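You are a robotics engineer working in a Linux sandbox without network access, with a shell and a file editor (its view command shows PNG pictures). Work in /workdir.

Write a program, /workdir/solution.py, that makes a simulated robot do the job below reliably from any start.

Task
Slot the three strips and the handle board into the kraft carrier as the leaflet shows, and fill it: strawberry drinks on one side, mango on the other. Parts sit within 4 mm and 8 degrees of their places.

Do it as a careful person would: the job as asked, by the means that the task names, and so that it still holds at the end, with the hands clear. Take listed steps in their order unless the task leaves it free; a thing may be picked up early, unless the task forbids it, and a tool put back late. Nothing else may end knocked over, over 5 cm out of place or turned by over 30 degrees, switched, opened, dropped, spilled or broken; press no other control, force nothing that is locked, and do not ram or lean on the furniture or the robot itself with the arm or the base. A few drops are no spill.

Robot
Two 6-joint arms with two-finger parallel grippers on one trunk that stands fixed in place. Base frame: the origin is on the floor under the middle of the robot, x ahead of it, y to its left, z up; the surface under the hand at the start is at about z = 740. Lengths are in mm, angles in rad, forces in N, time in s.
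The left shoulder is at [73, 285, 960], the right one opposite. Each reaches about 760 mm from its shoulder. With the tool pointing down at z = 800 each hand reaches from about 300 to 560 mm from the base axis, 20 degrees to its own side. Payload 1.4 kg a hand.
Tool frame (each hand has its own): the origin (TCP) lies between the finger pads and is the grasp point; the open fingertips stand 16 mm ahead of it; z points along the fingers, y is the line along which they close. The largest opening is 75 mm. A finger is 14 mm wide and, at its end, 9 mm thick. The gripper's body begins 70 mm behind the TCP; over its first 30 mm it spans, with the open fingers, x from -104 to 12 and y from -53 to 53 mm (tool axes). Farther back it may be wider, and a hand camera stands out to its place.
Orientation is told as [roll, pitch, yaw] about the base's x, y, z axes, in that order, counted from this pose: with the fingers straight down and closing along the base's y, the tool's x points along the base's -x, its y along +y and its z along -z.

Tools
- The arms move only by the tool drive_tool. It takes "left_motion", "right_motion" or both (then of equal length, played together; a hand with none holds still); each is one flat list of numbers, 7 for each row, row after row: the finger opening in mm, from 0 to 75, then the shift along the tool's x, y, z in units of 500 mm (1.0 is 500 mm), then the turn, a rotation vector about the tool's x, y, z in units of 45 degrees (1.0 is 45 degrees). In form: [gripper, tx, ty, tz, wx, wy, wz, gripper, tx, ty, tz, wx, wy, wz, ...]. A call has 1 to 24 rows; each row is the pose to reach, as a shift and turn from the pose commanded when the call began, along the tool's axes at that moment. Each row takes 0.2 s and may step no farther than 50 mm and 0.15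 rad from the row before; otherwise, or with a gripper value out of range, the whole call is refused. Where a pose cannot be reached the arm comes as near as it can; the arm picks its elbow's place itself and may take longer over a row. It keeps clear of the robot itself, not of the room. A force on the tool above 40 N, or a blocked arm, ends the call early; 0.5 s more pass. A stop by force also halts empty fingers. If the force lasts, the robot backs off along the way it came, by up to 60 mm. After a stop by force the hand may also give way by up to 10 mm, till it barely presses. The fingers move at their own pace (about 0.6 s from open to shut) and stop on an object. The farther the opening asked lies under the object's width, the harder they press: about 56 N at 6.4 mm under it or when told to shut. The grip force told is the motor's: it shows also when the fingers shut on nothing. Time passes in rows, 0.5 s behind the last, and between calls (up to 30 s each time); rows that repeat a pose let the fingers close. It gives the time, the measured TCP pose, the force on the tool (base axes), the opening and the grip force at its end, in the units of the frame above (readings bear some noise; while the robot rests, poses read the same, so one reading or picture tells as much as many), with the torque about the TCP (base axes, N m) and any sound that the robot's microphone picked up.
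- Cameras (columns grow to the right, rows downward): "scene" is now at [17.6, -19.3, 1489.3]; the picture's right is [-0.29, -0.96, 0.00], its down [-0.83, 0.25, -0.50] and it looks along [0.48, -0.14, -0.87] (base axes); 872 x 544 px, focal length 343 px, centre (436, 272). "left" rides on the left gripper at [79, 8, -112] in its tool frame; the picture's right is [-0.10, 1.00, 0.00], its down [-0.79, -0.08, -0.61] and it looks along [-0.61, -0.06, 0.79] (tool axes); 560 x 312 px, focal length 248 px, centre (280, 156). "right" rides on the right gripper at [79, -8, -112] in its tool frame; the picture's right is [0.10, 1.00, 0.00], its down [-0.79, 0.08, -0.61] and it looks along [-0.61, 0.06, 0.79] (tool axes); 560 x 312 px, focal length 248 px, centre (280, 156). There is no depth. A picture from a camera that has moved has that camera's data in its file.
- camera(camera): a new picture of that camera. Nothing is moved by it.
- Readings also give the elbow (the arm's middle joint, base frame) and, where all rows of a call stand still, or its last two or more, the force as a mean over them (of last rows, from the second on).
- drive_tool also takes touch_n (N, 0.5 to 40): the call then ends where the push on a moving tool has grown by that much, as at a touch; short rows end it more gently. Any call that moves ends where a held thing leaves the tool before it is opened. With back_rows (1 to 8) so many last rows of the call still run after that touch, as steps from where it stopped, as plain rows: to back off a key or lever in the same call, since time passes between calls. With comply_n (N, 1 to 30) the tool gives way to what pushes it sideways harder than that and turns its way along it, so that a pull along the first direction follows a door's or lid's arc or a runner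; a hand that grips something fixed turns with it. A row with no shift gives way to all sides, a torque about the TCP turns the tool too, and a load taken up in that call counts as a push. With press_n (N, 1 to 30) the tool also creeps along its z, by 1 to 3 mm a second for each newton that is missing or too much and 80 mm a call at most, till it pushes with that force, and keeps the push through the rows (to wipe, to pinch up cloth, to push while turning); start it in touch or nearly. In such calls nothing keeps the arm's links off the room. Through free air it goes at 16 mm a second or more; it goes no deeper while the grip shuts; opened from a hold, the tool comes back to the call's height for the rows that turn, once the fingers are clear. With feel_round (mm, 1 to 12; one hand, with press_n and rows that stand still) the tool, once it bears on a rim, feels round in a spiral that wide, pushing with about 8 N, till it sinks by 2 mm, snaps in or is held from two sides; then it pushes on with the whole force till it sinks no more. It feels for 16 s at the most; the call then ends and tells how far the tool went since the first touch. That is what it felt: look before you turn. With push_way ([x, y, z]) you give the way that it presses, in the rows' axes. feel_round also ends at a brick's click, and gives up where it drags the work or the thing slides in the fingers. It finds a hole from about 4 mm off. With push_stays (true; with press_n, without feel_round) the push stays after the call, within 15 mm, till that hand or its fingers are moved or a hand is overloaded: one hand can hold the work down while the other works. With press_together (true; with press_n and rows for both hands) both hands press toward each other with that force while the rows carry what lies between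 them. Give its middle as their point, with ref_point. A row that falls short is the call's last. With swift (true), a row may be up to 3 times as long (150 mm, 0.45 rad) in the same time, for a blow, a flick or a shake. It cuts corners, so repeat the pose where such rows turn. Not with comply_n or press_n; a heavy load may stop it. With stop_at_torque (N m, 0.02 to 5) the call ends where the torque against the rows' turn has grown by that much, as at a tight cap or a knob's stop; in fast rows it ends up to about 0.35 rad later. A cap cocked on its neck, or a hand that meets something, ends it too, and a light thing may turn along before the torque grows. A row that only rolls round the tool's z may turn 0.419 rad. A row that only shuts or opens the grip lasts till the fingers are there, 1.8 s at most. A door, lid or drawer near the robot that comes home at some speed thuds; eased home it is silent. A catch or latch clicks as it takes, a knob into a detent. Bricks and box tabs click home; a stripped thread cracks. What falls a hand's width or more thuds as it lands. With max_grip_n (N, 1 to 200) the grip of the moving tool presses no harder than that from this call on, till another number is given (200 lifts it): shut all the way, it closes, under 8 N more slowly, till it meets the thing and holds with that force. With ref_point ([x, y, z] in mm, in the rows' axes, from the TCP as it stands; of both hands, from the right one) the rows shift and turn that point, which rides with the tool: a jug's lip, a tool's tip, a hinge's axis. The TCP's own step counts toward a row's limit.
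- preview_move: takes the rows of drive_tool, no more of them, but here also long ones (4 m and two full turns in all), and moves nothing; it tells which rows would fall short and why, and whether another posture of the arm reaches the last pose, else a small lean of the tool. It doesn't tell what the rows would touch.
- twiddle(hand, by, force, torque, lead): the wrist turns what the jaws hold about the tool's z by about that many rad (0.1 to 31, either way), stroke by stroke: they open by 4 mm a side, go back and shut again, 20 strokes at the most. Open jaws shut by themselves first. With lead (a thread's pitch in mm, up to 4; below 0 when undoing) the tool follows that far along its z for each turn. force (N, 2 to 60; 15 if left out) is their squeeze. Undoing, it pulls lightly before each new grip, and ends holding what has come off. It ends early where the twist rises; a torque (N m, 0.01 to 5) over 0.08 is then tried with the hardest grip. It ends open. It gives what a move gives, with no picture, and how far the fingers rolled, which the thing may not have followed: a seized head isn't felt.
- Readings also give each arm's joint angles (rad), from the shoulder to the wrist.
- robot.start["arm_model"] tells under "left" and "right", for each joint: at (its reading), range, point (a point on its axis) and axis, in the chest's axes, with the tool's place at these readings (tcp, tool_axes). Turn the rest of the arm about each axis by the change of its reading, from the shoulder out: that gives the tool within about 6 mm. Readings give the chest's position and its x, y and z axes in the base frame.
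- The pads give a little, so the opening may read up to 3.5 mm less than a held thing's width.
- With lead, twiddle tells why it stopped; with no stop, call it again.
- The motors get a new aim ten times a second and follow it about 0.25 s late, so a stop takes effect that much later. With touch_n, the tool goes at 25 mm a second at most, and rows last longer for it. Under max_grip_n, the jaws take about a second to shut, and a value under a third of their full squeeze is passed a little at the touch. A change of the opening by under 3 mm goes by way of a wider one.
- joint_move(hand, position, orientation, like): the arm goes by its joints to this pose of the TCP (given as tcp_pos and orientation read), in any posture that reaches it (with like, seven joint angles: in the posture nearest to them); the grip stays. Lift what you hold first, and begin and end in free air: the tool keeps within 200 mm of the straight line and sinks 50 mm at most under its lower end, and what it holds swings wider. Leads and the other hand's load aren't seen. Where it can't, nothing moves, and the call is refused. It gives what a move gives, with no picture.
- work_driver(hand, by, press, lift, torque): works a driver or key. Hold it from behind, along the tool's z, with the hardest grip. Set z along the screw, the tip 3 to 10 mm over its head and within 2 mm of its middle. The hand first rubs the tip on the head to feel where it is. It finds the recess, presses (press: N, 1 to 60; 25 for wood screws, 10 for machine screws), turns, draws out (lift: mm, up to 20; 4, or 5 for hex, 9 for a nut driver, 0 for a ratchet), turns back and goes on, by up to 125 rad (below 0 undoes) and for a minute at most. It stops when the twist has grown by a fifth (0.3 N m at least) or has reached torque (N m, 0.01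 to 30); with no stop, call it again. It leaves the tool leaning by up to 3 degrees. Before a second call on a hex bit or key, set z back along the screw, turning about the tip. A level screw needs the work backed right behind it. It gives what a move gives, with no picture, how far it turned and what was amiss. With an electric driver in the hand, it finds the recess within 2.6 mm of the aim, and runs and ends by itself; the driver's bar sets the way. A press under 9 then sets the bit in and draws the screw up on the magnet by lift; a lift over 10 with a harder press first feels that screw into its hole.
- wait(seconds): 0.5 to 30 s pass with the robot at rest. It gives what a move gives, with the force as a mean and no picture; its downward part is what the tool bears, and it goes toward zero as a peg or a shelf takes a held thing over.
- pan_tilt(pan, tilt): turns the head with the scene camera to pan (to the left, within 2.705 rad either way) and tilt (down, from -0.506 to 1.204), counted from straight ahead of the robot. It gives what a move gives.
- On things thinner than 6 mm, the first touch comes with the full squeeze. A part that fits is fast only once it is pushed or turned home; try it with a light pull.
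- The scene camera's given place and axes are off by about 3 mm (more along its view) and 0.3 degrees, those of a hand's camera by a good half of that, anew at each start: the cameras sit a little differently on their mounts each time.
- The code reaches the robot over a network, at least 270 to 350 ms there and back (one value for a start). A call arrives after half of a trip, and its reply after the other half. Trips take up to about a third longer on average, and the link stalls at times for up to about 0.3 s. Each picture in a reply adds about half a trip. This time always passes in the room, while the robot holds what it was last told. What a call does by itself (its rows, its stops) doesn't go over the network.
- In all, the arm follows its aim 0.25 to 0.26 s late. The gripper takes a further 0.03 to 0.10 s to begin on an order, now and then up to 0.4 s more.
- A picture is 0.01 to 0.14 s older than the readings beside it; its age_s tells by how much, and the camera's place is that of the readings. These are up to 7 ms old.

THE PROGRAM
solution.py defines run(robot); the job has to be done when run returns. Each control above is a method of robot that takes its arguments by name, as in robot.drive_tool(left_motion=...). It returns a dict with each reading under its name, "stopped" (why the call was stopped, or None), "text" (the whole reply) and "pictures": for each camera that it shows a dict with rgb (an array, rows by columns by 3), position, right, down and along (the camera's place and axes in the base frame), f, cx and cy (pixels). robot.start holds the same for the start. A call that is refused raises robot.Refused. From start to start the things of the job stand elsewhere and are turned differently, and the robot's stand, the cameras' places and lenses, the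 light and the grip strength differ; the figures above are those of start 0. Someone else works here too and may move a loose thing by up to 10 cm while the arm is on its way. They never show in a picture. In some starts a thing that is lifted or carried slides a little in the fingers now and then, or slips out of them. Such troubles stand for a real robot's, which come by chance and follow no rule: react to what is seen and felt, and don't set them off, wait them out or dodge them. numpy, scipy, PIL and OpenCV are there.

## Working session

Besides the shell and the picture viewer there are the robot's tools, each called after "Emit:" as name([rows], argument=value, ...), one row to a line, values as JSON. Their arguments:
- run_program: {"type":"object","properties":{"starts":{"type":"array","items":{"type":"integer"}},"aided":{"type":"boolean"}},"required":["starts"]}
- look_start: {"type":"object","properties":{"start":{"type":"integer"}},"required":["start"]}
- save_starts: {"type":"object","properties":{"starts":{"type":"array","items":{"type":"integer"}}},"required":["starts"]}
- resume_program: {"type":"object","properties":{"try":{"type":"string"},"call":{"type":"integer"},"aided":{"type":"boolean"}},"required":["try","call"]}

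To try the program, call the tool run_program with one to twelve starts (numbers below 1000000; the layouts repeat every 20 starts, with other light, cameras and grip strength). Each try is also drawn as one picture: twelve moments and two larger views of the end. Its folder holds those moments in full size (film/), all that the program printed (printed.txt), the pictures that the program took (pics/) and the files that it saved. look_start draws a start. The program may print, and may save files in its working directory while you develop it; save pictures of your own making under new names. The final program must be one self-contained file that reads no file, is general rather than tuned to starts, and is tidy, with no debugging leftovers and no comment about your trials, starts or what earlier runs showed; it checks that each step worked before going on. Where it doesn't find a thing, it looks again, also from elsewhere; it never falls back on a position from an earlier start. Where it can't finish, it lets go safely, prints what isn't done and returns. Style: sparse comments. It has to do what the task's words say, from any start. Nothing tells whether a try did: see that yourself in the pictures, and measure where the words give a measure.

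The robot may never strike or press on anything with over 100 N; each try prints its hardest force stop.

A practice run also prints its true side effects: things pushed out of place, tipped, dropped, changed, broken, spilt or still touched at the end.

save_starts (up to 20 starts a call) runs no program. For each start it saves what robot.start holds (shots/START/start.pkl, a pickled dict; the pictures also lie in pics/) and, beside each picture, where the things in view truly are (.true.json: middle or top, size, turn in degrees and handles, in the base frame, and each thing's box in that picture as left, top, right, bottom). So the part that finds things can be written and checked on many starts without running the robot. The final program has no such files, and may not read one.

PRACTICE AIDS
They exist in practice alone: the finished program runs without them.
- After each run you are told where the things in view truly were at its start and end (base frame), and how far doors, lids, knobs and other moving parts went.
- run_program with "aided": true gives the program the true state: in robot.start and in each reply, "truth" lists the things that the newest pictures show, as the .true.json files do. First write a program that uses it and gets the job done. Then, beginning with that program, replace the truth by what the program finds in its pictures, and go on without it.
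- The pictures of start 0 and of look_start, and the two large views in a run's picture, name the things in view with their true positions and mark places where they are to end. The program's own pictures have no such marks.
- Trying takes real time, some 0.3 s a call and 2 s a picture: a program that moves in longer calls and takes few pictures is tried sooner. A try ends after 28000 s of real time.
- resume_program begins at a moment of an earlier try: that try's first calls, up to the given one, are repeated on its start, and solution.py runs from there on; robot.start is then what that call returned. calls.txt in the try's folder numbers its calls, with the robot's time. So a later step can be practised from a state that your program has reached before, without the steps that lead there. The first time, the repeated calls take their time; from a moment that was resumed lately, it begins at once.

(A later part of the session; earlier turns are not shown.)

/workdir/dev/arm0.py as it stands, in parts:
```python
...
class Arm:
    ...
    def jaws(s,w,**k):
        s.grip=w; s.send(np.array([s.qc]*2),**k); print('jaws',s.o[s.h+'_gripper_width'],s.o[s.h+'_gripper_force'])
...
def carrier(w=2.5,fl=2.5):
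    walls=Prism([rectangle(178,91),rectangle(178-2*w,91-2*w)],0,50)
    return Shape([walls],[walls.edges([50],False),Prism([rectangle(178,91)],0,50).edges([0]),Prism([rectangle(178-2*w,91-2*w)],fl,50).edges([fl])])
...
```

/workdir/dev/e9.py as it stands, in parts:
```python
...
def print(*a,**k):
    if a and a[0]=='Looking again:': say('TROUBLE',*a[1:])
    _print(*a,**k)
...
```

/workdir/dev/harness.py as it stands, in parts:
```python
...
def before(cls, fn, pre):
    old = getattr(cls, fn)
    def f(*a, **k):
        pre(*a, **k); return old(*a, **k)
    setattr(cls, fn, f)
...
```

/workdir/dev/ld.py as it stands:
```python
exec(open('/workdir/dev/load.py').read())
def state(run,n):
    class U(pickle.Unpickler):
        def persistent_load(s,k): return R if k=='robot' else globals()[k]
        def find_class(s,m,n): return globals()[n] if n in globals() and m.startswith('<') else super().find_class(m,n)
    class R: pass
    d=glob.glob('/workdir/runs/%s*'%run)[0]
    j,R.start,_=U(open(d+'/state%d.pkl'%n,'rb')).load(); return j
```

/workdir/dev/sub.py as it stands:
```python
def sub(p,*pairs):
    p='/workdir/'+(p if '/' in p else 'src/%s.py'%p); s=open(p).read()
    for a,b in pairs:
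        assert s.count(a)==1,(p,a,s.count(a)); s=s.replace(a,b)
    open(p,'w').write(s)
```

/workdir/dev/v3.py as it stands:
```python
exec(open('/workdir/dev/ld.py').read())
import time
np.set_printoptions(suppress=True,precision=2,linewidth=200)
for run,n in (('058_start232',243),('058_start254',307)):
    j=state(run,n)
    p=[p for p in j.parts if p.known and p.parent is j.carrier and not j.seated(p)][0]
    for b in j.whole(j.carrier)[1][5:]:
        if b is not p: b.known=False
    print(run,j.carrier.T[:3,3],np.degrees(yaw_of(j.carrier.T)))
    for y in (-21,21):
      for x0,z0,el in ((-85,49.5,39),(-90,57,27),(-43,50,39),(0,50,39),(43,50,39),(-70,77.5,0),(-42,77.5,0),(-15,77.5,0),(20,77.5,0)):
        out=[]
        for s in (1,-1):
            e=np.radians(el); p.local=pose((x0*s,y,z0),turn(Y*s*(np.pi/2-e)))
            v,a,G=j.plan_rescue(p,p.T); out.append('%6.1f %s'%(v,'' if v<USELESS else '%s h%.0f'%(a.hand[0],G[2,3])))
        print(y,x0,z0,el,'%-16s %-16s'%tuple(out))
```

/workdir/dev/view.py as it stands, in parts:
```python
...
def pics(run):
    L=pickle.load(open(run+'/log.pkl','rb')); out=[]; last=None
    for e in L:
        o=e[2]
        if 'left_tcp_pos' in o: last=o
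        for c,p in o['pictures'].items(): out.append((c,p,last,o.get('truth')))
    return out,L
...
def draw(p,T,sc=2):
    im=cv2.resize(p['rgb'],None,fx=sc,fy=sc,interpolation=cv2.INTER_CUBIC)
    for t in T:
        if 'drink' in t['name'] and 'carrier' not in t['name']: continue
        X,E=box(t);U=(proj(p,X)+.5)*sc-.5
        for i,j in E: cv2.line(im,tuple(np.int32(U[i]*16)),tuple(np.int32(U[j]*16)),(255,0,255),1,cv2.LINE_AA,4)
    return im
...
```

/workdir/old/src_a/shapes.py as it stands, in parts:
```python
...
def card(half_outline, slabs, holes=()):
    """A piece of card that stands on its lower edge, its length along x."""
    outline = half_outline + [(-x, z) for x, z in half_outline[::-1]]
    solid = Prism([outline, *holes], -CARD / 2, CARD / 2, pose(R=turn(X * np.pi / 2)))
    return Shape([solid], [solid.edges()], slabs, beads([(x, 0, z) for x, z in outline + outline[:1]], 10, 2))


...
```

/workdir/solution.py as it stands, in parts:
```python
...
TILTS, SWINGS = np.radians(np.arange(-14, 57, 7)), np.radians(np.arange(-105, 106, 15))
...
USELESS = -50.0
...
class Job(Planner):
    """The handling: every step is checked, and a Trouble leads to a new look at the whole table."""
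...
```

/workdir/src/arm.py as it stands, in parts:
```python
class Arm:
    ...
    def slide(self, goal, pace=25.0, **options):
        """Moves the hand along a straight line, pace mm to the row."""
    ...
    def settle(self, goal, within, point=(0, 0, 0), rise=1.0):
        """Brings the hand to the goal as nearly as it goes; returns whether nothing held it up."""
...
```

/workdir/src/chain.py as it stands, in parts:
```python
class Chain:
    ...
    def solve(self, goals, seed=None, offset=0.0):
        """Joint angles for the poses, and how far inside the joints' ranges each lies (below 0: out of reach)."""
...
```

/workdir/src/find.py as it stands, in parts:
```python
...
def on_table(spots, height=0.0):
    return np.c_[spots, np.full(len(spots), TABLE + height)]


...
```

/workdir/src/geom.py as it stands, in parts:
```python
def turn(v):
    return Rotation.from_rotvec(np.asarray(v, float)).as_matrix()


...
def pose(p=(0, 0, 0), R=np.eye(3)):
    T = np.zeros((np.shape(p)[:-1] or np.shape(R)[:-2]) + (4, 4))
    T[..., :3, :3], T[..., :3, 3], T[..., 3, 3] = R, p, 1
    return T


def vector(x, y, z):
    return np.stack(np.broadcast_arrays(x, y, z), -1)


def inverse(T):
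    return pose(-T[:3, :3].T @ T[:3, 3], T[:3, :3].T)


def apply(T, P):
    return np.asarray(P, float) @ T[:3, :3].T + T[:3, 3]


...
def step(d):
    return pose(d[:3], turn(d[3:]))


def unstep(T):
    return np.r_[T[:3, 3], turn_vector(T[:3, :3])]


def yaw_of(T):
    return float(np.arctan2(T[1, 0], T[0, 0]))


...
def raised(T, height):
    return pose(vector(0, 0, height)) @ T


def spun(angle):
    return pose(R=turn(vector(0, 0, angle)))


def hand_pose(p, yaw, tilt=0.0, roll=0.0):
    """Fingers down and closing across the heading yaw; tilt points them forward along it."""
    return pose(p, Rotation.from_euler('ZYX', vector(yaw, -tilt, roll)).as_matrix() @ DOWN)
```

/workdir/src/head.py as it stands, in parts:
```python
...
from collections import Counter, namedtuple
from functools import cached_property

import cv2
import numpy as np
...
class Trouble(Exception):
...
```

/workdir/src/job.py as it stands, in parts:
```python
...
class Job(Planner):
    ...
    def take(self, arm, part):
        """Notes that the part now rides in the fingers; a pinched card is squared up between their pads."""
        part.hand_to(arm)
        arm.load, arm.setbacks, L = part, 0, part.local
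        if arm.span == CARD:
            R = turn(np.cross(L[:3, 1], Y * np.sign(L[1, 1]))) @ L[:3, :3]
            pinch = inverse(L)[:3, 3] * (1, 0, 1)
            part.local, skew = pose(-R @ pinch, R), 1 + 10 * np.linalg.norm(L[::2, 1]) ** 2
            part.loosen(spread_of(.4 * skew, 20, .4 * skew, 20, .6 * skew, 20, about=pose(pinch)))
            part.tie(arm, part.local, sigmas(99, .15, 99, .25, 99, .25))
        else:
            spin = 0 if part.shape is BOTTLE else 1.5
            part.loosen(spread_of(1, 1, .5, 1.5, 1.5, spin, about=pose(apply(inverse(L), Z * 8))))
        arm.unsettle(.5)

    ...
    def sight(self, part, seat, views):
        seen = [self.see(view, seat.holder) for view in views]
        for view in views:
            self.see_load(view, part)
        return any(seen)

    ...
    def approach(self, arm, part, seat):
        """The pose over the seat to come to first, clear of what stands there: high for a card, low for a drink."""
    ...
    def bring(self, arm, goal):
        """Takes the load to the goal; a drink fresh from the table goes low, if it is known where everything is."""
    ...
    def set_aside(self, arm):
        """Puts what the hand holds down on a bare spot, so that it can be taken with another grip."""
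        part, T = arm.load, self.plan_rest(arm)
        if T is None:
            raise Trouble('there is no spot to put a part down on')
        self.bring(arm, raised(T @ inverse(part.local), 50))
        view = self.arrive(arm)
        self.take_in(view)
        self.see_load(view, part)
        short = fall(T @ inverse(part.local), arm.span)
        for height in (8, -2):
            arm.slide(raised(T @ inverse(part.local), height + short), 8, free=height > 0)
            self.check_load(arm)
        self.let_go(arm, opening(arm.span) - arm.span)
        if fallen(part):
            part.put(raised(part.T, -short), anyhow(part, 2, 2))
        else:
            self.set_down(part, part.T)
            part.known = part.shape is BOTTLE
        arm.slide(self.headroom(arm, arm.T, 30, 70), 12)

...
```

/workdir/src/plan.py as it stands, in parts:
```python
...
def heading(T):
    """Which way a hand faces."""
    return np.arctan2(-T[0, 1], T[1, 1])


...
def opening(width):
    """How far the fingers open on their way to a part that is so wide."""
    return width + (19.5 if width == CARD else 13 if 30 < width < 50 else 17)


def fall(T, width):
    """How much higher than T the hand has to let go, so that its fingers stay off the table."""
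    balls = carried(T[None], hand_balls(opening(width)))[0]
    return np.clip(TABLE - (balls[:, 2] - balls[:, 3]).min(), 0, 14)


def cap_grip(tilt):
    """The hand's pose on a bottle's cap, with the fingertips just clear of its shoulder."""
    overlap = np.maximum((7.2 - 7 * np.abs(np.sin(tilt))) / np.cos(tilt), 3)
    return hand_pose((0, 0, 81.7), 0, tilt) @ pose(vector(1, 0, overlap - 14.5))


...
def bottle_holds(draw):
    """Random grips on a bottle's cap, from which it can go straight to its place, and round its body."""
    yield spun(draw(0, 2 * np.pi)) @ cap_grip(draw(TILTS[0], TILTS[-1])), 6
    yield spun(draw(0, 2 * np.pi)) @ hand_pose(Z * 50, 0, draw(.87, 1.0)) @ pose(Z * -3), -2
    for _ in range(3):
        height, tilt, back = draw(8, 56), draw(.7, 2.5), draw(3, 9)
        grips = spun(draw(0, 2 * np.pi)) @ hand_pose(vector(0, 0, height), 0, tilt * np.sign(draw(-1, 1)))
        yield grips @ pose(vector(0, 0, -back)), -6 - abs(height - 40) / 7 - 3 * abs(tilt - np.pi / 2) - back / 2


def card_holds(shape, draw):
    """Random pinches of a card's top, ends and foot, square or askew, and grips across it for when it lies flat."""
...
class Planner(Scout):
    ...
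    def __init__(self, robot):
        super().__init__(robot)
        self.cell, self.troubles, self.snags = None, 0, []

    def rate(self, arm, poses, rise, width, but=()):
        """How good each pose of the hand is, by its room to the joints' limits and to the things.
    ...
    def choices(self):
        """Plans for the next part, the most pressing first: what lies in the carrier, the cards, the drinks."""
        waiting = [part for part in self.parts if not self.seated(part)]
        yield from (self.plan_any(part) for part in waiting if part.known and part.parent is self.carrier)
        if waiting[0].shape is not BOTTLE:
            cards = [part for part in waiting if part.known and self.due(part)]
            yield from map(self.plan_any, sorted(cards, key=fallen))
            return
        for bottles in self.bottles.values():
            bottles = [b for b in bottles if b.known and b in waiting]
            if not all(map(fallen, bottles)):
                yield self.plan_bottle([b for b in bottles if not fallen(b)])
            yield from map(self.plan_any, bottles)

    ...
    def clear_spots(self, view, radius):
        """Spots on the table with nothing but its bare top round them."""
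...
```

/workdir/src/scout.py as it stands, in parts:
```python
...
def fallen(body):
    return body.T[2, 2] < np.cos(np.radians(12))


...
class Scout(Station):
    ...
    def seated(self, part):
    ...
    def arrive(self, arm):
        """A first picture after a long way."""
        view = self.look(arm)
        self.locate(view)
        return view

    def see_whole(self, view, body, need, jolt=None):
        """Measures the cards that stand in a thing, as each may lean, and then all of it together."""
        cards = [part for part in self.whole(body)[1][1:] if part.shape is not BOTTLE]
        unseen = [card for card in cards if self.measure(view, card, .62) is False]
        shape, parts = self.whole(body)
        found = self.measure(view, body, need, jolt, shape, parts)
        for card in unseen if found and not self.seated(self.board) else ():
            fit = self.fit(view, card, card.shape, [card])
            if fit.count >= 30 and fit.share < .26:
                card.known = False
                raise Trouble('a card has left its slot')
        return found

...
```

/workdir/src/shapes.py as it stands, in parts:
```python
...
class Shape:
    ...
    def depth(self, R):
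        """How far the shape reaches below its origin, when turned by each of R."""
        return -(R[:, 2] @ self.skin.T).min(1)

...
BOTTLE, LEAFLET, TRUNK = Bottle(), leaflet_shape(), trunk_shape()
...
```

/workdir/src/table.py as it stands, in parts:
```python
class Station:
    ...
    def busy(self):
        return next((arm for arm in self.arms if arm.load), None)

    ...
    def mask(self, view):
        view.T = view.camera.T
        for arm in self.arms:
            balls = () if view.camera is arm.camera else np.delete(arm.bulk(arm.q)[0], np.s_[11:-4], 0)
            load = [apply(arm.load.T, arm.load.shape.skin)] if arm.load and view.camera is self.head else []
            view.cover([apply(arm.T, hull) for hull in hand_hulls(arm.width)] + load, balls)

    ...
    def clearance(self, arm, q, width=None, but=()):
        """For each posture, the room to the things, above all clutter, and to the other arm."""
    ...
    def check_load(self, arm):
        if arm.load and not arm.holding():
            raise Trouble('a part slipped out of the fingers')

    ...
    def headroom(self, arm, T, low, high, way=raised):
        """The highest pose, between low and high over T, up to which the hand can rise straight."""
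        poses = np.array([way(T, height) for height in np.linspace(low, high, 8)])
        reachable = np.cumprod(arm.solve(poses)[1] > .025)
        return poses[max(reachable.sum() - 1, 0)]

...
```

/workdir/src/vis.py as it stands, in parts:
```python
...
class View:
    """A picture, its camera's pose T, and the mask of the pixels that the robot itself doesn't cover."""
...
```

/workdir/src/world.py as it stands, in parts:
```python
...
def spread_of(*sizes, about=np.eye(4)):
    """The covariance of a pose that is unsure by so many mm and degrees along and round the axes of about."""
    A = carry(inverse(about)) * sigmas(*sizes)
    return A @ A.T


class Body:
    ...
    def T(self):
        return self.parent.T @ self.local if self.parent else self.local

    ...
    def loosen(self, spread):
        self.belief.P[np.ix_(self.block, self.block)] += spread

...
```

View /workdir/tmp/v.png

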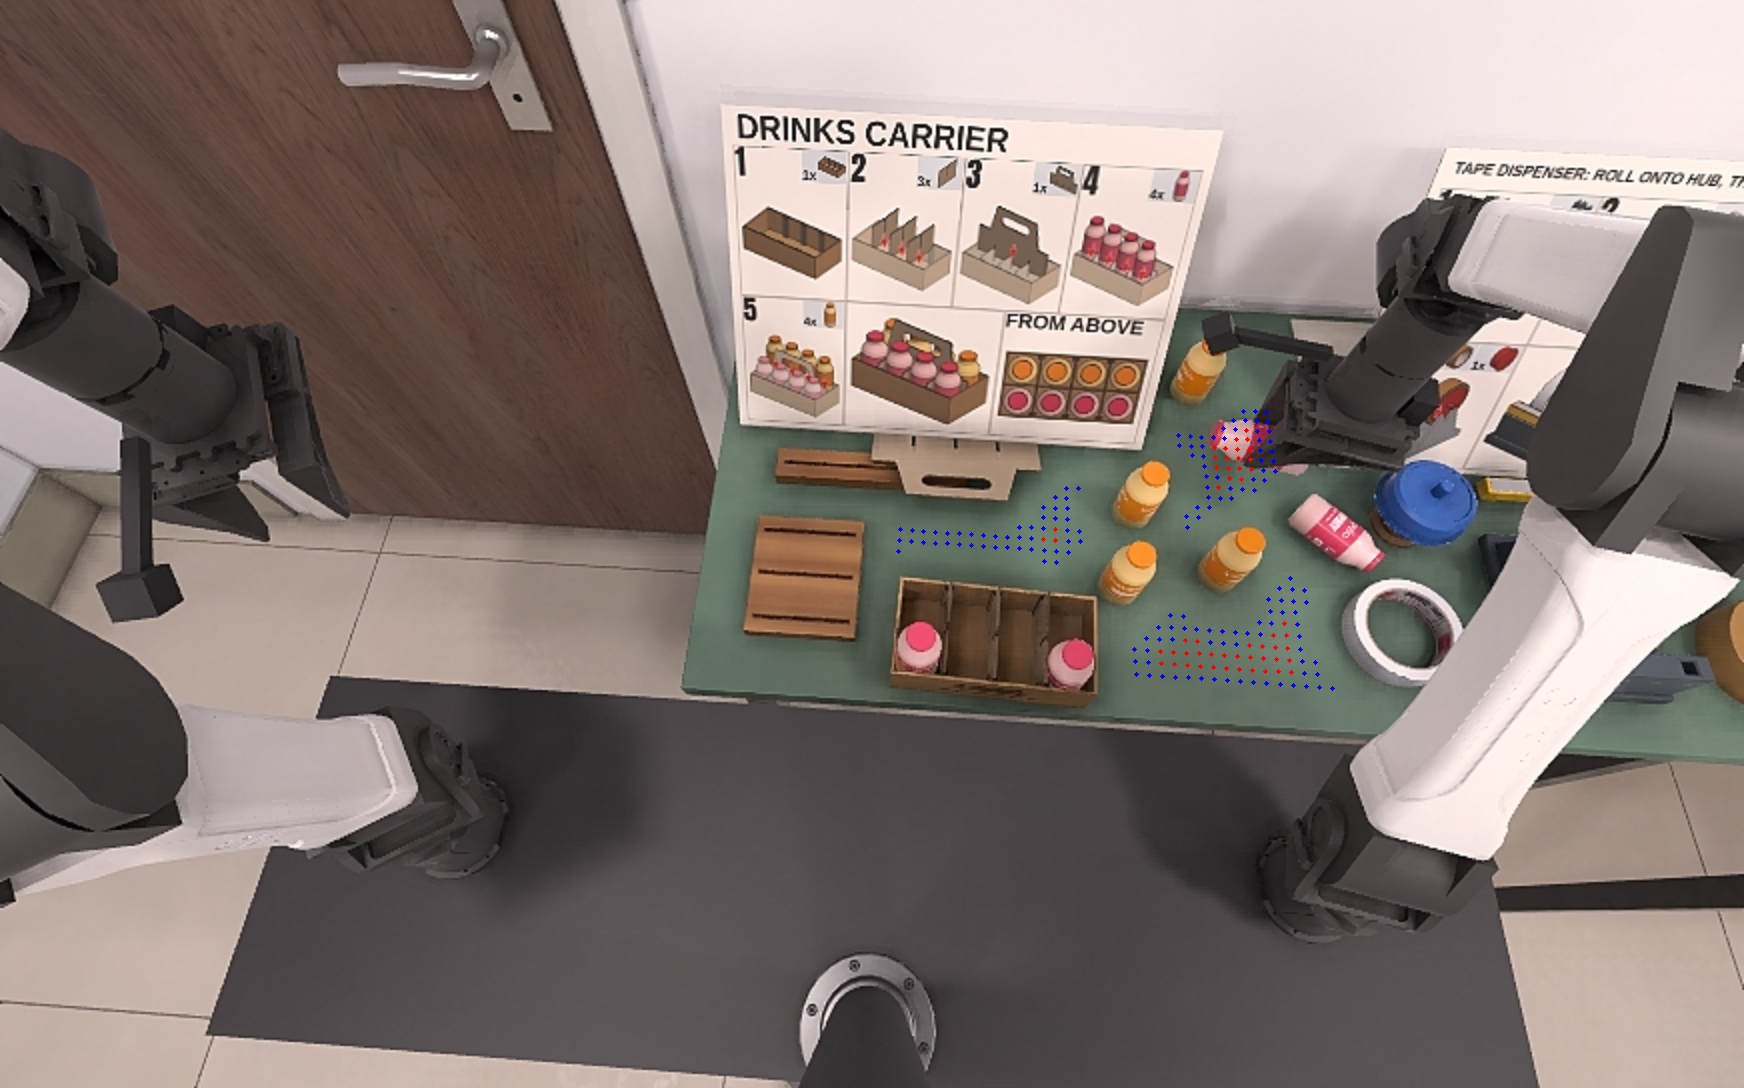

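```bash
cd /workdir && cat src/geom.py | sed -n 1,63p; cat > dev/v5.py <<'E'
exec(open('/workdir/dev/ld.py').read())
import time,sys
np.set_printoptions(suppress=True,precision=2,linewidth=200)
run=sys.argv[1]
P=pics('/workdir/runs/'+run)
for n in map(int,sys.argv[2:]):
    j=state(run,n); arm=j.busy(); part=arm.load; grip=inverse(part.local)
    e=[e for e in P if e['hand']=='scene' and e['call']>=n][0]
    e=dict(e,pic=dict(e['pic'],rgb=cv2.imdecode(e['pic']['rgb'],1)))
    v=View(e['pic'],j.head); j.mask(v)
    for rad in (47,36):
      for a in (np.pi/2,-np.pi/2):
        rest=pose(R=turn(Y*a))@spun(-heading(grip))
        if (rest@grip)[2,2]>-.4: continue
        t=time.time()
        spots=j.random.choice(j.clear_spots(v,rad),1200)
        rest = pose(np.r_[-apply(rest, part.shape.middle)[:2], part.shape.depth(rest[None, :3, :3])]) @ rest
        poses = pose(on_table(spots)) @ spun(j.random.uniform(-np.pi, np.pi, len(spots))) @ rest
        hands = raised(poses @ grip, 2 + fall(poses[0] @ grip, arm.span))
        value = j.rate(arm, hands, 50, opening(arm.span), [part])
        out=[]
        for G,w in [(cap_grip(TILTS[-1]),41.8),(cap_grip(TILTS[-2]),41.8),(cap_grip(-TILTS[-1]),41.8)]+[(hand_pose(Z*50,0,tl)@pose(Z*-3),51.4) for tl in (.87,1.0,1.15,1.3,-.87,-1.0)]:
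            G=min([spun(heading(grip)+s)@G for s in (0,np.pi)],key=lambda G:(rest@G)[2,2])
            r=np.array([j.rate(b,poses@G,40,w,[part]) for b in j.arms])
            out.append('%d/%d'%((r.max(0)>USELESS).sum(),((r.max(0)>USELESS)&(value>USELESS)).sum()))
        print(n,rad,'ok',(value>USELESS).sum(),out,round(time.time()-t))
E
python dev/v5.py 058_start232 555 575 624
```

```text
def turn(v):
    return Rotation.from_rotvec(np.asarray(v, float)).as_matrix()


def turn_vector(R):
    return Rotation.from_matrix(R).as_rotvec()


def pose(p=(0, 0, 0), R=np.eye(3)):
    T = np.zeros((np.shape(p)[:-1] or np.shape(R)[:-2]) + (4, 4))
    T[..., :3, :3], T[..., :3, 3], T[..., 3, 3] = R, p, 1
    return T


def vector(x, y, z):
    return np.stack(np.broadcast_arrays(x, y, z), -1)


def inverse(T):
    return pose(-T[:3, :3].T @ T[:3, 3], T[:3, :3].T)


def apply(T, P):
    return np.asarray(P, float) @ T[:3, :3].T + T[:3, 3]


def flat(x, y, yaw, z=TABLE):
    return pose((x, y, z), turn(Z * yaw))


def step(d):
    return pose(d[:3], turn(d[3:]))


def unstep(T):
    return np.r_[T[:3, 3], turn_vector(T[:3, :3])]


def yaw_of(T):
    return float(np.arctan2(T[1, 0], T[0, 0]))


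def wrap(a, period=2 * np.pi):
    return (a + period / 2) % period - period / 2


def unit(v):
    return v / np.maximum(np.linalg.norm(v, axis=-1, keepdims=True), 1e-9)


def raised(T, height):
    return pose(vector(0, 0, height)) @ T


def spun(angle):
    return pose(R=turn(vector(0, 0, angle)))


def hand_pose(p, yaw, tilt=0.0, roll=0.0):
    """Fingers down and closing across the heading yaw; tilt points them forward along it."""
    return pose(p, Rotation.from_euler('ZYX', vector(yaw, -tilt, roll)).as_matrix() @ DOWN)
555 47 ok 108 ['0/0', '0/0', '32/0', '0/0', '11/0', '27/0', '42/0', '48/0', '76/0'] 11
555 36 ok 62 ['1/0', '0/0', '61/0', '0/0', '10/0', '36/0', '51/0', '54/0', '73/0'] 10
575 47 ok 184 ['0/0', '0/0', '38/2', '0/0', '12/0', '20/1', '36/5', '55/8', '90/14'] 11
575 36 ok 207 ['6/0', '1/0', '43/3', '0/0', '12/0', '23/0', '40/1', '46/3', '75/9'] 12
624 47 ok 197 ['0/0', '0/0', '50/2', '0/0', '6/0', '18/3', '38/10', '50/4', '85/9'] 10
624 36 ok 197 ['5/0', '1/0', '48/2', '0/0', '8/0', '23/2', '41/4', '49/6', '75/9'] 11
```

```bash
cd /workdir && python - <<'E'
exec(open('dev/sub.py').read())
sub('plan',("""    \"\"\"Random grips on a bottle's cap, from which it can go straight to its place, and round its body.\"\"\"
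""","""    \"\"\"Random grips on a bottle's cap, round its body and, for a bottle that lies against something, off centre.\"\"\"
"""),
("""        yield grips @ pose(vector(0, 0, -back)), -6 - abs(height - 40) / 7 - 3 * abs(tilt - np.pi / 2) - back / 2
""","""        yield grips @ pose(vector(0, 0, -back)), -6 - abs(height - 40) / 7 - 3 * abs(tilt - np.pi / 2) - back / 2
    for aside in (-7.5, 7.5):
        yield spun(draw(0, 2 * np.pi)) @ cap_grip(draw(-1, 1.45)) @ pose(Y * aside), -22
"""),
("""        self.cell, self.troubles, self.snags = None, 0, []
""","""        self.cell, self.troubles, self.snags, self.shifts = None, 0, [], Counter()
"""),
("""        \"\"\"Plans for the next part, the most pressing first: what lies in the carrier, the cards, the drinks.\"\"\"
""","""        \"\"\"Plans for the next part, the most pressing first: what lies in the carrier, the cards, the drinks.

        A drink that still lies after two shifts waits till the others have made room.
        \"\"\"
"""),
("""        for bottles in self.bottles.values():
            bottles = [b for b in bottles if b.known and b in waiting]
""","""        for awkward, bottles in product((False, True), self.bottles.values()):
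            bottles = [b for b in bottles if b.known and b in waiting and (fallen(b) and self.shifts[b] > 1) == awkward]
"""))
sub('head',("from functools import cached_property\n","from functools import cached_property\nfrom itertools import product\n"))
sub('job',("""            spin = 0 if part.shape is BOTTLE else 1.5
            part.loosen(spread_of(1, 1, .5, 1.5, 1.5, spin, about=pose(apply(inverse(L), Z * 8))))
""","""            spin, pinch = 0 if part.shape is BOTTLE else 1.5, apply(inverse(L), Z * 8)
            part.loosen(spread_of(1, 1, .5, 1.5, 1.5, spin, about=pose(pinch)))
            aside = pinch[:2] @ L[1, :2]
            if part.shape is BOTTLE and abs(aside) > 4:
                part.local = pose(Y * aside) @ L
                part.loosen(spread_of(1, 1, 1, 4, 4, 0, about=pose(pinch)))
"""),
("""        self.bring(arm, raised(T @ inverse(part.local), 50))
""","""        self.shifts[part] += 1
        self.bring(arm, raised(T @ inverse(part.local), 50))
"""))
sub('scout',("""        for card in unseen if found and not self.seated(self.board) else ():
            fit = self.fit(view, card, card.shape, [card])
            if fit.count >= 30 and fit.share < .26:
""","""        for card in unseen if found else ():
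            fit = self.fit(view, card, card.shape, [card])
            if fit.count >= 30 and fit.share < .26 and (card is self.board or not self.seated(self.board)):
"""))
E
python dev/v3.py
```

```text
058_start232 [259.42 -86.93 740.02] -89.40841441006336
-21 -85 49.5 39   -7.7 r h31       -8.7 r h24    
-21 -90 57 27   -6.5 r h27       -5.4 r h25    
-21 -43 50 39  -15.9 l h88      -15.4 r h89    
-21 0 50 39   12.3 r h89       12.8 l h89    
-21 43 50 39   16.4 r h89       16.1 l h90    
-21 -70 77.5 0  -92.4            -92.5          
-21 -42 77.5 0  -92.9            -20.0 l h90    
-21 -15 77.5 0   10.2 r h88      -14.0 l h91    
-21 20 77.5 0   13.1 r h89       -4.4 r h45    
21 -85 49.5 39   -5.4 l h24       -7.7 r h24    
21 -90 57 27   -4.1 r h29       -5.2 r h22    
21 -43 50 39  -16.2 l h87      -15.8 l h91    
21 0 50 39   12.8 r h90       13.2 r h90    
21 43 50 39   16.5 r h90       15.5 l h89    
21 -70 77.5 0  -22.2 r h84      -12.8 l h9     
21 -42 77.5 0  -16.7 r h91      -16.6 l h91    
21 -15 77.5 0  -13.4 r h91      -13.4 r h83    
21 20 77.5 0   11.2 r h87       -2.2 r h53    
058_start254 [ 299.66 -104.52  739.97] -90.36370602956355
-21 -85 49.5 39   -6.0 l h25       -6.8 r h29    
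-21 -90 57 27   -4.6 r h32       -3.9 r h30    
-21 -43 50 39  -15.7 l h83      -15.9 l h91    
-21 0 50 39   12.3 r h90       12.4 r h89    
-21 43 50 39   15.2 r h89       15.5 r h89    
-21 -70 77.5 0  -19.3 r h89      -17.6 r h86    
-21 -42 77.5 0  -16.5 r h89      -16.0 l h91    
-21 -15 77.5 0   11.9 r h88        5.5 r h87    
-21 20 77.5 0    9.3 r h87       -0.2 r h52    
21 -85 49.5 39   -7.4 l h21       -5.6 r h27    
21 -90 57 27   -5.3 r h29       -3.5 r h27    
21 -43 50 39  -16.5 l h85      -16.2 r h86    
21 0 50 39   12.6 r h89       12.6 r h90    
21 43 50 39   15.5 r h90       15.4 l h89    
21 -70 77.5 0   -9.8 r h7        -9.4 r h8     
21 -42 77.5 0  -16.8 r h90      -16.4 l h90    
21 -15 77.5 0   12.5 r h88      -14.1 r h83    
21 20 77.5 0    4.7 r h52       -2.1 r h45    
```

```bash
cd /workdir && cat > dev/cfg.py <<'E'
DROP.update(p=0); MOST=7; STOP=10
_insert=Job.insert
def insert(j,arm,part,seat):
    mates=j.bottles.get(j.colours[part],[])
    if part.shape is BOTTLE and sum(getattr(b,'dumps',0) for b in mates)<2 and not getattr(part,'dumped',0) and not any(getattr(b,'lay',0) for b in mates):
        j.bring(arm,j.approach(arm,part,seat)); j.sight(part,seat,[j.arrive(arm)])
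        for _ in range(60):
            x0=D.rng.choice([-43,0,43]); s=-np.sign(x0) if x0 else D.rng.choice([-1,1])
            foot=pose((x0+s*D.rng.uniform(-6,6),np.sign(seat.T[1,3])*D.rng.uniform(22.5,25),67),turn(Y*s*D.rng.uniform(.1,.4)))@spun(yaw_of(seat.T)+D.rng.uniform(-.5,.5))
            goal=j.carrier.T@foot@inverse(part.local); out=j.carrier.T@pose((0,np.sign(seat.T[1,3])*12,8))@foot@inverse(part.local)
            q,room=arm.solve(np.array([goal,out,raised(goal,25)]))
            mid=arm.solve(np.array([arm.T@step(unstep(inverse(arm.T)@out)*t) for t in (.25,.5,.75)]))[0]
            if room.min()>.03 and j.clearance(arm,q,40,[part])[:,0].min()>1.5 and j.clearance(arm,mid)[:,0].min()>0:
                arm.slide(out,12); arm.settle(out,3); arm.settle(goal,2); j.check_load(arm)
                say('==== DUMP',foot[:3,3],foot[:3,2]); print('inject dump call',j.robot.n)
                part.dumps=getattr(part,'dumps',0)+1; part.dumped=1
                arm.jaws(arm.span+14); arm.slide(j.headroom(arm,arm.T,25,50),12); arm.jaws(0)
                raise Trouble('dumped')
    return _insert(j,arm,part,seat)
Job.insert=insert
def _lay(j,p,a,G):
    if p.shape is BOTTLE and p.parent is j.carrier: p.lay=1; say('==== ONCARRIER',p.local[:3,3],p.local[:3,2],'aside %.1f'%(G[:2,3]@G[:2,1]))
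before(Job,'pick',_lay)
E
dev/mk
```

```text
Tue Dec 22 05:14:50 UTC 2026
```

Emit:
run_program(starts=[260,262,263,265,268,271,272,274], aided=true)

```text
start 260: the program ran to its end; ended at 651 s after 276 calls; force stops 0; side effects: drinks strawberry2 is still touched; picture: runs/059_start260/film.png
truly, at the start (base frame, mm): kraft drinks carrier middle [392.0, -45.0, 765.0], turned -90.0 degrees; cross strip middle [370.0, 135.0, 771.0], turned -90.0 degrees; cross strip middle [415.0, 135.0, 771.0], turned -90.0 degrees; cross strip middle [460.0, 135.0, 771.0], turned -90.0 degrees; handle board middle [537.0, 80.0, 798.0], turned -90.0 degrees; strawberry drink middle [362.0, -185.0, 782.0], turned -90.0 degrees; strawberry drink middle [416.0, -306.0, 782.0], turned -98.0 degrees; strawberry drink middle [498.0, -318.0, 782.0], turned -32.0 degrees; strawberry drink middle [524.0, -184.0, 782.0], turned 15.0 degrees; mango drink middle [380.0, -246.0, 782.0], turned 85.0 degrees; mango drink middle [511.0, -61.0, 782.0], turned -149.0 degrees; mango drink middle [483.0, -249.0, 782.0], turned -146.0 degrees; mango drink middle [433.0, -183.0, 782.0], turned -93.0 degrees; double-sided tape roll middle [395.0, -425.0, 752.0], turned -90.0 degrees; narrow hub middle [515.0, -450.0, 793.0], turned -90.0 degrees; leaflet middle [665.0, -59.0, 873.0], turned -90.0 degrees
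truly, at the end (base frame, mm): kraft drinks carrier middle [391.0, -41.0, 765.0], turned -90.0 degrees; cross strip middle [391.0, 2.0, 771.0], turned 0.0 degrees; cross strip middle [391.0, -41.0, 771.0], turned 0.0 degrees; cross strip middle [391.0, -85.0, 771.0], turned 0.0 degrees; handle board middle [392.0, -41.0, 798.0], turned -90.0 degrees; strawberry drink middle [361.0, -184.0, 782.0], turned -88.0 degrees; strawberry drink middle [440.0, -31.0, 893.0], turned -155.0 degrees; strawberry drink middle [498.0, -318.0, 782.0], turned -32.0 degrees; strawberry drink middle [524.0, -184.0, 782.0], turned 15.0 degrees; mango drink middle [380.0, -246.0, 782.0], turned 85.0 degrees; mango drink middle [511.0, -61.0, 782.0], turned -149.0 degrees; mango drink middle [483.0, -249.0, 782.0], turned -146.0 degrees; mango drink middle [433.0, -183.0, 782.0], turned -93.0 degrees; leaflet middle [665.0, -59.0, 873.0], turned -90.0 degrees; double-sided tape roll middle [395.0, -425.0, 752.0], turned -90.0 degrees; tape dispenser middle [424.0, -590.0, 785.0], turned -90.0 degrees
inject dump call 176
Looking again: dumped
Looking again: the fingers missed a part
Looking again: the fingers missed a part
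Looking again: a card has left its slot
Looking again: there is no spot to put a part down on
Looking again: there is no spot to put a part down on
Looking again: there is no spot to put a part down on
seated 4 cpu 191

start 262: the program ran to its end; ended at 840 s after 368 calls; force stops 0; side effects: none; picture: runs/059_start262/film.png
truly, at the start (base frame, mm): kraft drinks carrier middle [423.0, 74.0, 765.0], turned -87.0 degrees; cross strip middle [370.0, 235.0, 771.0], turned -90.0 degrees; cross strip middle [415.0, 235.0, 771.0], turned -90.0 degrees; cross strip middle [460.0, 235.0, 771.0], turned -90.0 degrees; handle board middle [537.0, 180.0, 798.0], turned -90.0 degrees; strawberry drink middle [421.0, -85.0, 782.0], turned 165.0 degrees; strawberry drink middle [577.0, -206.0, 782.0], turned -144.0 degrees; strawberry drink middle [365.0, -220.0, 782.0], turned -1.0 degrees; strawberry drink middle [520.0, -39.0, 782.0], turned -92.0 degrees; mango drink middle [368.0, -154.0, 782.0], turned -79.0 degrees; mango drink middle [311.0, 73.0, 782.0], turned -21.0 degrees; mango drink middle [490.0, -177.0, 782.0], turned -30.0 degrees; mango drink middle [483.0, -109.0, 782.0], turned -90.0 degrees; double-sided tape roll middle [395.0, -325.0, 752.0], turned -90.0 degrees; narrow hub middle [515.0, -350.0, 793.0], turned -90.0 degrees; tape dispenser middle [424.0, -490.0, 785.0], turned -90.0 degrees
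truly, at the end (base frame, mm): kraft drinks carrier middle [422.0, 70.0, 765.0], turned -86.0 degrees; cross strip middle [419.0, 113.0, 771.0], turned 4.0 degrees; cross strip middle [422.0, 70.0, 771.0], turned 3.0 degrees; cross strip middle [424.0, 27.0, 771.0], turned 3.0 degrees; handle board middle [421.0, 70.0, 798.0], turned -87.0 degrees; strawberry drink middle [398.0, 132.0, 786.0], turned 179.0 degrees; strawberry drink middle [401.0, 49.0, 786.0], turned -160.0 degrees; strawberry drink middle [399.0, 90.0, 786.0], turned 57.0 degrees; strawberry drink middle [404.0, 2.0, 786.0], turned -56.0 degrees; mango drink middle [368.0, -154.0, 782.0], turned -79.0 degrees; mango drink middle [445.0, 51.0, 786.0], turned 22.0 degrees; mango drink middle [448.0, 6.0, 786.0], turned 149.0 degrees; mango drink middle [483.0, -109.0, 782.0], turned -90.0 degrees; leaflet middle [681.0, 100.0, 873.0], turned -91.0 degrees; double-sided tape roll middle [395.0, -325.0, 752.0], turned -90.0 degrees; tape dispenser middle [424.0, -490.0, 785.0], turned -90.0 degrees
inject dump call 150
Looking again: dumped
inject dump call 292
Looking again: dumped
seated 10 cpu 199

start 263: the program ran to its end; ended at 958 s after 430 calls; force stops 0; side effects: none; picture: runs/059_start263/film.png
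truly, at the start (base frame, mm): kraft drinks carrier middle [306.0, 44.0, 765.0], turned -88.0 degrees; cross strip middle [270.0, 235.0, 771.0], turned -90.0 degrees; cross strip middle [315.0, 235.0, 771.0], turned -90.0 degrees; cross strip middle [360.0, 235.0, 771.0], turned -90.0 degrees; handle board middle [437.0, 180.0, 798.0], turned -90.0 degrees; strawberry drink middle [402.0, 72.0, 782.0], turned 2.0 degrees; strawberry drink middle [369.0, -100.0, 782.0], turned -46.0 degrees; strawberry drink middle [328.0, -213.0, 782.0], turned 42.0 degrees; strawberry drink middle [220.0, -23.0, 782.0], turned 179.0 degrees; mango drink middle [420.0, 0.0, 782.0], turned -53.0 degrees; mango drink middle [255.0, -160.0, 782.0], turned 30.0 degrees; mango drink middle [416.0, -178.0, 782.0], turned 94.0 degrees; mango drink middle [485.0, -199.0, 782.0], turned -148.0 degrees; leaflet middle [568.0, 93.0, 873.0], turned -91.0 degrees; double-sided tape roll middle [295.0, -325.0, 752.0], turned -90.0 degrees; narrow hub middle [415.0, -350.0, 793.0], turned -90.0 degrees
truly, at the end (base frame, mm): kraft drinks carrier middle [305.0, 49.0, 765.0], turned -88.0 degrees; cross strip middle [304.0, 92.0, 771.0], turned 2.0 degrees; cross strip middle [305.0, 48.0, 771.0], turned 2.0 degrees; cross strip middle [307.0, 5.0, 771.0], turned 2.0 degrees; handle board middle [306.0, 49.0, 798.0], turned -88.0 degrees; strawberry drink middle [286.0, -19.0, 786.0], turned -90.0 degrees; strawberry drink middle [284.0, 112.0, 786.0], turned -33.0 degrees; strawberry drink middle [281.0, 69.0, 786.0], turned -171.0 degrees; strawberry drink middle [283.0, 25.0, 786.0], turned -45.0 degrees; mango drink middle [420.0, 0.0, 782.0], turned -53.0 degrees; mango drink middle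 [328.0, -17.0, 786.0], turned -52.0 degrees; mango drink middle [326.0, 114.0, 786.0], turned 119.0 degrees; leaflet middle [568.0, 93.0, 873.0], turned -91.0 degrees
Looking again: a thing is not where it was
inject dump call 181
Looking again: dumped
Looking again: the hand does not get to a part
Looking again: a part slipped out of the fingers
call 313 stopped: stopped in row 1 (right hand): the held thing left the tool; the commanded pose is now the measured one
inject dump call 365
Looking again: dumped
seated 10 cpu 226

start 265: the program ran to its end; ended at 792 s after 371 calls; force stops 0; side effects: none; picture: runs/059_start265/film.png
truly, at the start (base frame, mm): kraft drinks carrier middle [413.0, -79.0, 765.0], turned -87.0 degrees; cross strip middle [370.0, 85.0, 771.0], turned -90.0 degrees; cross strip middle [415.0, 85.0, 771.0], turned -90.0 degrees; cross strip middle [460.0, 85.0, 771.0], turned -90.0 degrees; handle board middle [537.0, 30.0, 798.0], turned -90.0 degrees; strawberry drink middle [323.0, -170.0, 782.0], turned -68.0 degrees; strawberry drink middle [428.0, -378.0, 782.0], turned 72.0 degrees; strawberry drink middle [431.0, -297.0, 782.0], turned -31.0 degrees; strawberry drink middle [500.0, -259.0, 782.0], turned 124.0 degrees; mango drink middle [347.0, -239.0, 782.0], turned 72.0 degrees; mango drink middle [509.0, -110.0, 782.0], turned 12.0 degrees; mango drink middle [499.0, -173.0, 782.0], turned -97.0 degrees; mango drink middle [502.0, -410.0, 782.0], turned 39.0 degrees; double-sided tape roll middle [395.0, -475.0, 752.0], turned -90.0 degrees; narrow hub middle [515.0, -500.0, 793.0], turned -90.0 degrees; tape dispenser middle [424.0, -640.0, 785.0], turned -90.0 degrees
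truly, at the end (base frame, mm): kraft drinks carrier middle [414.0, -83.0, 765.0], turned -86.0 degrees; cross strip middle [411.0, -40.0, 771.0], turned 4.0 degrees; cross strip middle [414.0, -83.0, 771.0], turned 4.0 degrees; cross strip middle [417.0, -127.0, 771.0], turned -177.0 degrees; handle board middle [414.0, -83.0, 798.0], turned -86.0 degrees; strawberry drink middle [396.0, -149.0, 786.0], turned -52.0 degrees; strawberry drink middle [395.0, -106.0, 786.0], turned 98.0 degrees; strawberry drink middle [391.0, -64.0, 786.0], turned -25.0 degrees; strawberry drink middle [387.0, -21.0, 786.0], turned 163.0 degrees; mango drink middle [440.0, -148.0, 786.0], turned 46.0 degrees; mango drink middle [433.0, -16.0, 786.0], turned 129.0 degrees; mango drink middle [499.0, -173.0, 782.0], turned -97.0 degrees; mango drink middle [502.0, -410.0, 782.0], turned 39.0 degrees; leaflet middle [663.0, -87.0, 873.0], turned -87.0 degrees; double-sided tape roll middle [395.0, -475.0, 752.0], turned -90.0 degrees; narrow hub middle [515.0, -500.0, 793.0], turned -90.0 degrees
inject dump call 177
Looking again: dumped
inject dump call 303
Looking again: dumped
seated 10 cpu 200

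start 268: the program ran to its end; ended at 1012 s after 491 calls; force stops 0; side effects: none; picture: runs/059_start268/film.png
truly, at the start (base frame, mm): kraft drinks carrier middle [442.0, 12.0, 765.0], turned -104.0 degrees; cross strip middle [370.0, 185.0, 771.0], turned -90.0 degrees; cross strip middle [415.0, 185.0, 771.0], turned -90.0 degrees; cross strip middle [460.0, 185.0, 771.0], turned -90.0 degrees; handle board middle [537.0, 130.0, 798.0], turned -90.0 degrees; strawberry drink middle [356.0, -133.0, 782.0], turned -98.0 degrees; strawberry drink middle [511.0, -127.0, 782.0], turned -108.0 degrees; strawberry drink middle [395.0, -269.0, 782.0], turned -12.0 degrees; strawberry drink middle [434.0, -139.0, 782.0], turned 119.0 degrees; mango drink middle [544.0, -60.0, 782.0], turned 92.0 degrees; mango drink middle [358.0, -193.0, 782.0], turned 28.0 degrees; mango drink middle [422.0, -204.0, 782.0], turned 168.0 degrees; mango drink middle [468.0, -280.0, 782.0], turned 174.0 degrees; double-sided tape roll middle [395.0, -375.0, 752.0], turned -90.0 degrees; narrow hub middle [515.0, -400.0, 793.0], turned -90.0 degrees; tape dispenser middle [424.0, -540.0, 785.0], turned -90.0 degrees
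truly, at the end (base frame, mm): kraft drinks carrier middle [443.0, 39.0, 765.0], turned -97.0 degrees; cross strip middle [448.0, 82.0, 771.0], turned -7.0 degrees; cross strip middle [443.0, 39.0, 771.0], turned -7.0 degrees; cross strip middle [438.0, -4.0, 771.0], turned -7.0 degrees; handle board middle [443.0, 39.0, 798.0], turned -96.0 degrees; strawberry drink middle [430.0, 107.0, 786.0], turned 118.0 degrees; strawberry drink middle [418.0, 21.0, 786.0], turned -114.0 degrees; strawberry drink middle [416.0, -22.0, 786.0], turned 25.0 degrees; strawberry drink middle [423.0, 64.0, 786.0], turned 168.0 degrees; mango drink middle [474.0, 102.0, 786.0], turned 152.0 degrees; mango drink middle [458.0, -27.0, 786.0], turned 150.0 degrees; mango drink middle [444.0, -181.0, 759.0], turned 172.0 degrees; mango drink middle [464.0, 41.0, 819.0], turned 127.0 degrees; leaflet middle [681.0, -26.0, 873.0], turned -90.0 degrees
truly, parts that move: light switch rocker turns from -7 (shut) to 7 (open) degrees: 7 at the start, 7 to 7 on the way, 7 at the end
inject dump call 212
Looking again: dumped
inject dump call 365
Looking again: dumped
inject dump call 391
Looking again: dumped
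Looking again: the hand does not get to a part
seated 10 cpu 264

start 271: the program ran to its end; ended at 1049 s after 435 calls; force stops 0; side effects: none; picture: runs/059_start271/film.png
truly, at the start (base frame, mm): kraft drinks carrier middle [402.0, -19.0, 765.0], turned -89.0 degrees; cross strip middle [370.0, 185.0, 771.0], turned -90.0 degrees; cross strip middle [415.0, 185.0, 771.0], turned -90.0 degrees; cross strip middle [460.0, 185.0, 771.0], turned -90.0 degrees; handle board middle [537.0, 130.0, 798.0], turned -90.0 degrees; strawberry drink middle [495.0, 70.0, 782.0], turned 166.0 degrees; strawberry drink middle [376.0, -197.0, 782.0], turned -56.0 degrees; strawberry drink middle [310.0, -90.0, 782.0], turned 25.0 degrees; strawberry drink middle [442.0, -157.0, 782.0], turned -8.0 degrees; mango drink middle [599.0, -274.0, 782.0], turned 131.0 degrees; mango drink middle [513.0, -123.0, 782.0], turned 28.0 degrees; mango drink middle [450.0, -265.0, 782.0], turned 5.0 degrees; mango drink middle [381.0, -273.0, 782.0], turned 27.0 degrees; double-sided tape roll middle [395.0, -375.0, 752.0], turned -90.0 degrees; narrow hub middle [515.0, -400.0, 793.0], turned -90.0 degrees; tape dispenser middle [424.0, -540.0, 785.0], turned -90.0 degrees
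truly, at the end (base frame, mm): kraft drinks carrier middle [397.0, -17.0, 765.0], turned -88.0 degrees; cross strip middle [395.0, 26.0, 771.0], turned 2.0 degrees; cross strip middle [397.0, -17.0, 771.0], turned 2.0 degrees; cross strip middle [399.0, -60.0, 771.0], turned 2.0 degrees; handle board middle [397.0, -17.0, 798.0], turned -88.0 degrees; strawberry drink middle [377.0, -82.0, 786.0], turned -153.0 degrees; strawberry drink middle [372.0, 46.0, 786.0], turned 51.0 degrees; strawberry drink middle [375.0, 2.0, 786.0], turned 74.0 degrees; strawberry drink middle [377.0, -39.0, 786.0], turned -19.0 degrees; mango drink middle [418.0, 48.0, 786.0], turned 138.0 degrees; mango drink middle [421.0, -81.0, 786.0], turned -149.0 degrees; mango drink middle [450.0, -265.0, 782.0], turned 5.0 degrees; mango drink middle [381.0, -273.0, 782.0], turned 27.0 degrees; leaflet middle [671.0, 0.0, 873.0], turned -90.0 degrees
inject dump call 159
Looking again: dumped
Looking again: the hand does not get to a part
Looking again: a card has left its slot
Looking again: a part has turned in the fingers
inject dump call 363
Looking again: dumped
seated 10 cpu 271

start 272: the program ran to its end; ended at 921 s after 413 calls; force stops 0; side effects: none; picture: runs/059_start272/film.png
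truly, at the start (base frame, mm): kraft drinks carrier middle [261.0, -89.0, 765.0], turned -90.0 degrees; cross strip middle [270.0, 85.0, 771.0], turned -90.0 degrees; cross strip middle [315.0, 85.0, 771.0], turned -90.0 degrees; cross strip middle [360.0, 85.0, 771.0], turned -90.0 degrees; handle board middle [437.0, 30.0, 798.0], turned -90.0 degrees; strawberry drink middle [255.0, -256.0, 782.0], turned 36.0 degrees; strawberry drink middle [371.0, -151.0, 782.0], turned 165.0 degrees; strawberry drink middle [247.0, -355.0, 782.0], turned -93.0 degrees; strawberry drink middle [434.0, -162.0, 782.0], turned -80.0 degrees; mango drink middle [408.0, -233.0, 782.0], turned -121.0 degrees; mango drink middle [560.0, -304.0, 782.0], turned -102.0 degrees; mango drink middle [322.0, -217.0, 782.0], turned 171.0 degrees; mango drink middle [345.0, -311.0, 782.0], turned -147.0 degrees; narrow hub middle [415.0, -500.0, 793.0], turned -90.0 degrees; double-sided tape roll middle [295.0, -475.0, 752.0], turned -90.0 degrees; leaflet middle [579.0, -39.0, 873.0], turned -90.0 degrees
truly, at the end (base frame, mm): kraft drinks carrier middle [260.0, -85.0, 765.0], turned -90.0 degrees; cross strip middle [260.0, -41.0, 771.0], turned 0.0 degrees; cross strip middle [261.0, -85.0, 771.0], turned 0.0 degrees; cross strip middle [261.0, -129.0, 771.0], turned 1.0 degrees; handle board middle [260.0, -85.0, 798.0], turned -90.0 degrees; strawberry drink middle [240.0, -108.0, 786.0], turned 109.0 degrees; strawberry drink middle [239.0, -65.0, 786.0], turned -104.0 degrees; strawberry drink middle [238.0, -20.0, 786.0], turned 90.0 degrees; strawberry drink middle [240.0, -150.0, 786.0], turned -62.0 degrees; mango drink middle [283.0, -20.0, 786.0], turned -96.0 degrees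; mango drink middle [560.0, -304.0, 782.0], turned -102.0 degrees; mango drink middle [321.0, -243.0, 759.0], turned -33.0 degrees; mango drink middle [281.0, -107.0, 786.0], turned -143.0 degrees; leaflet middle [579.0, -39.0, 873.0], turned -90.0 degrees; double-sided tape roll middle [295.0, -475.0, 752.0], turned -90.0 degrees; narrow hub middle [415.0, -500.0, 793.0], turned -90.0 degrees
truly, parts that move: light switch rocker turns from -7 (shut) to 7 (open) degrees: 7 at the start, 7 to 7 on the way, 7 at the end
inject dump call 157
Looking again: dumped
inject dump call 339
Looking again: dumped
seated 10 cpu 242

start 274: the program ran to its end; ended at 1293 s after 536 calls; force stops 0; side effects: none; picture: runs/059_start274/film.png
truly, at the start (base frame, mm): kraft drinks carrier middle [309.0, -100.0, 765.0], turned -90.0 degrees; cross strip middle [270.0, 85.0, 771.0], turned -90.0 degrees; cross strip middle [315.0, 85.0, 771.0], turned -90.0 degrees; cross strip middle [360.0, 85.0, 771.0], turned -90.0 degrees; handle board middle [437.0, 30.0, 798.0], turned -90.0 degrees; strawberry drink middle [266.0, -263.0, 782.0], turned -106.0 degrees; strawberry drink middle [419.0, -103.0, 782.0], turned 84.0 degrees; strawberry drink middle [254.0, -382.0, 782.0], turned 43.0 degrees; strawberry drink middle [394.0, -10.0, 782.0], turned 89.0 degrees; mango drink middle [403.0, -205.0, 782.0], turned 37.0 degrees; mango drink middle [333.0, -320.0, 782.0], turned -17.0 degrees; mango drink middle [408.0, -356.0, 782.0], turned 122.0 degrees; mango drink middle [418.0, -280.0, 782.0], turned 11.0 degrees; leaflet middle [576.0, -131.0, 873.0], turned -91.0 degrees; double-sided tape roll middle [295.0, -475.0, 752.0], turned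 -90.0 degrees; narrow hub middle [415.0, -500.0, 793.0], turned -90.0 degrees
truly, at the end (base frame, mm): kraft drinks carrier middle [345.0, -116.0, 765.0], turned -93.0 degrees; cross strip middle [348.0, -72.0, 771.0], turned -3.0 degrees; cross strip middle [345.0, -115.0, 771.0], turned -3.0 degrees; cross strip middle [342.0, -159.0, 771.0], turned 177.0 degrees; handle board middle [345.0, -116.0, 798.0], turned -94.0 degrees; strawberry drink middle [327.0, -48.0, 786.0], turned 6.0 degrees; strawberry drink middle [247.0, -41.0, 759.0], turned -1.0 degrees; strawberry drink middle [322.0, -138.0, 786.0], turned -121.0 degrees; strawberry drink middle [319.0, -179.0, 786.0], turned 105.0 degrees; mango drink middle [362.0, -181.0, 786.0], turned -10.0 degrees; mango drink middle [365.0, -138.0, 786.0], turned -14.0 degrees; mango drink middle [372.0, -52.0, 786.0], turned -78.0 degrees; mango drink middle [418.0, -280.0, 782.0], turned 11.0 degrees; leaflet middle [576.0, -131.0, 873.0], turned -91.0 degrees; double-sided tape roll middle [295.0, -475.0, 752.0], turned -90.0 degrees; narrow hub middle [415.0, -500.0, 793.0], turned -90.0 degrees
truly, parts that move: light switch rocker turns from -7 (shut) to 7 (open) degrees: 7 at the start, 7 to 7 on the way, 7 at the end; door lever turns from 0 (shut) to 40 (open) degrees: -0 at the start, -0 to -0 on the way, -0 at the end
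inject dump call 152
Looking again: dumped
inject dump call 174
Looking again: dumped
Looking again: a thing is not where it was
Looking again: a thing is not where it was
Looking again: a thing is not where it was
Looking again: a thing is not where it was
inject dump call 355
Looking again: dumped
Looking again: a thing is not where it was
Looking again: a thing is not where it was
Looking again: a part has turned in the fingers
seated 10 cpu 351
```

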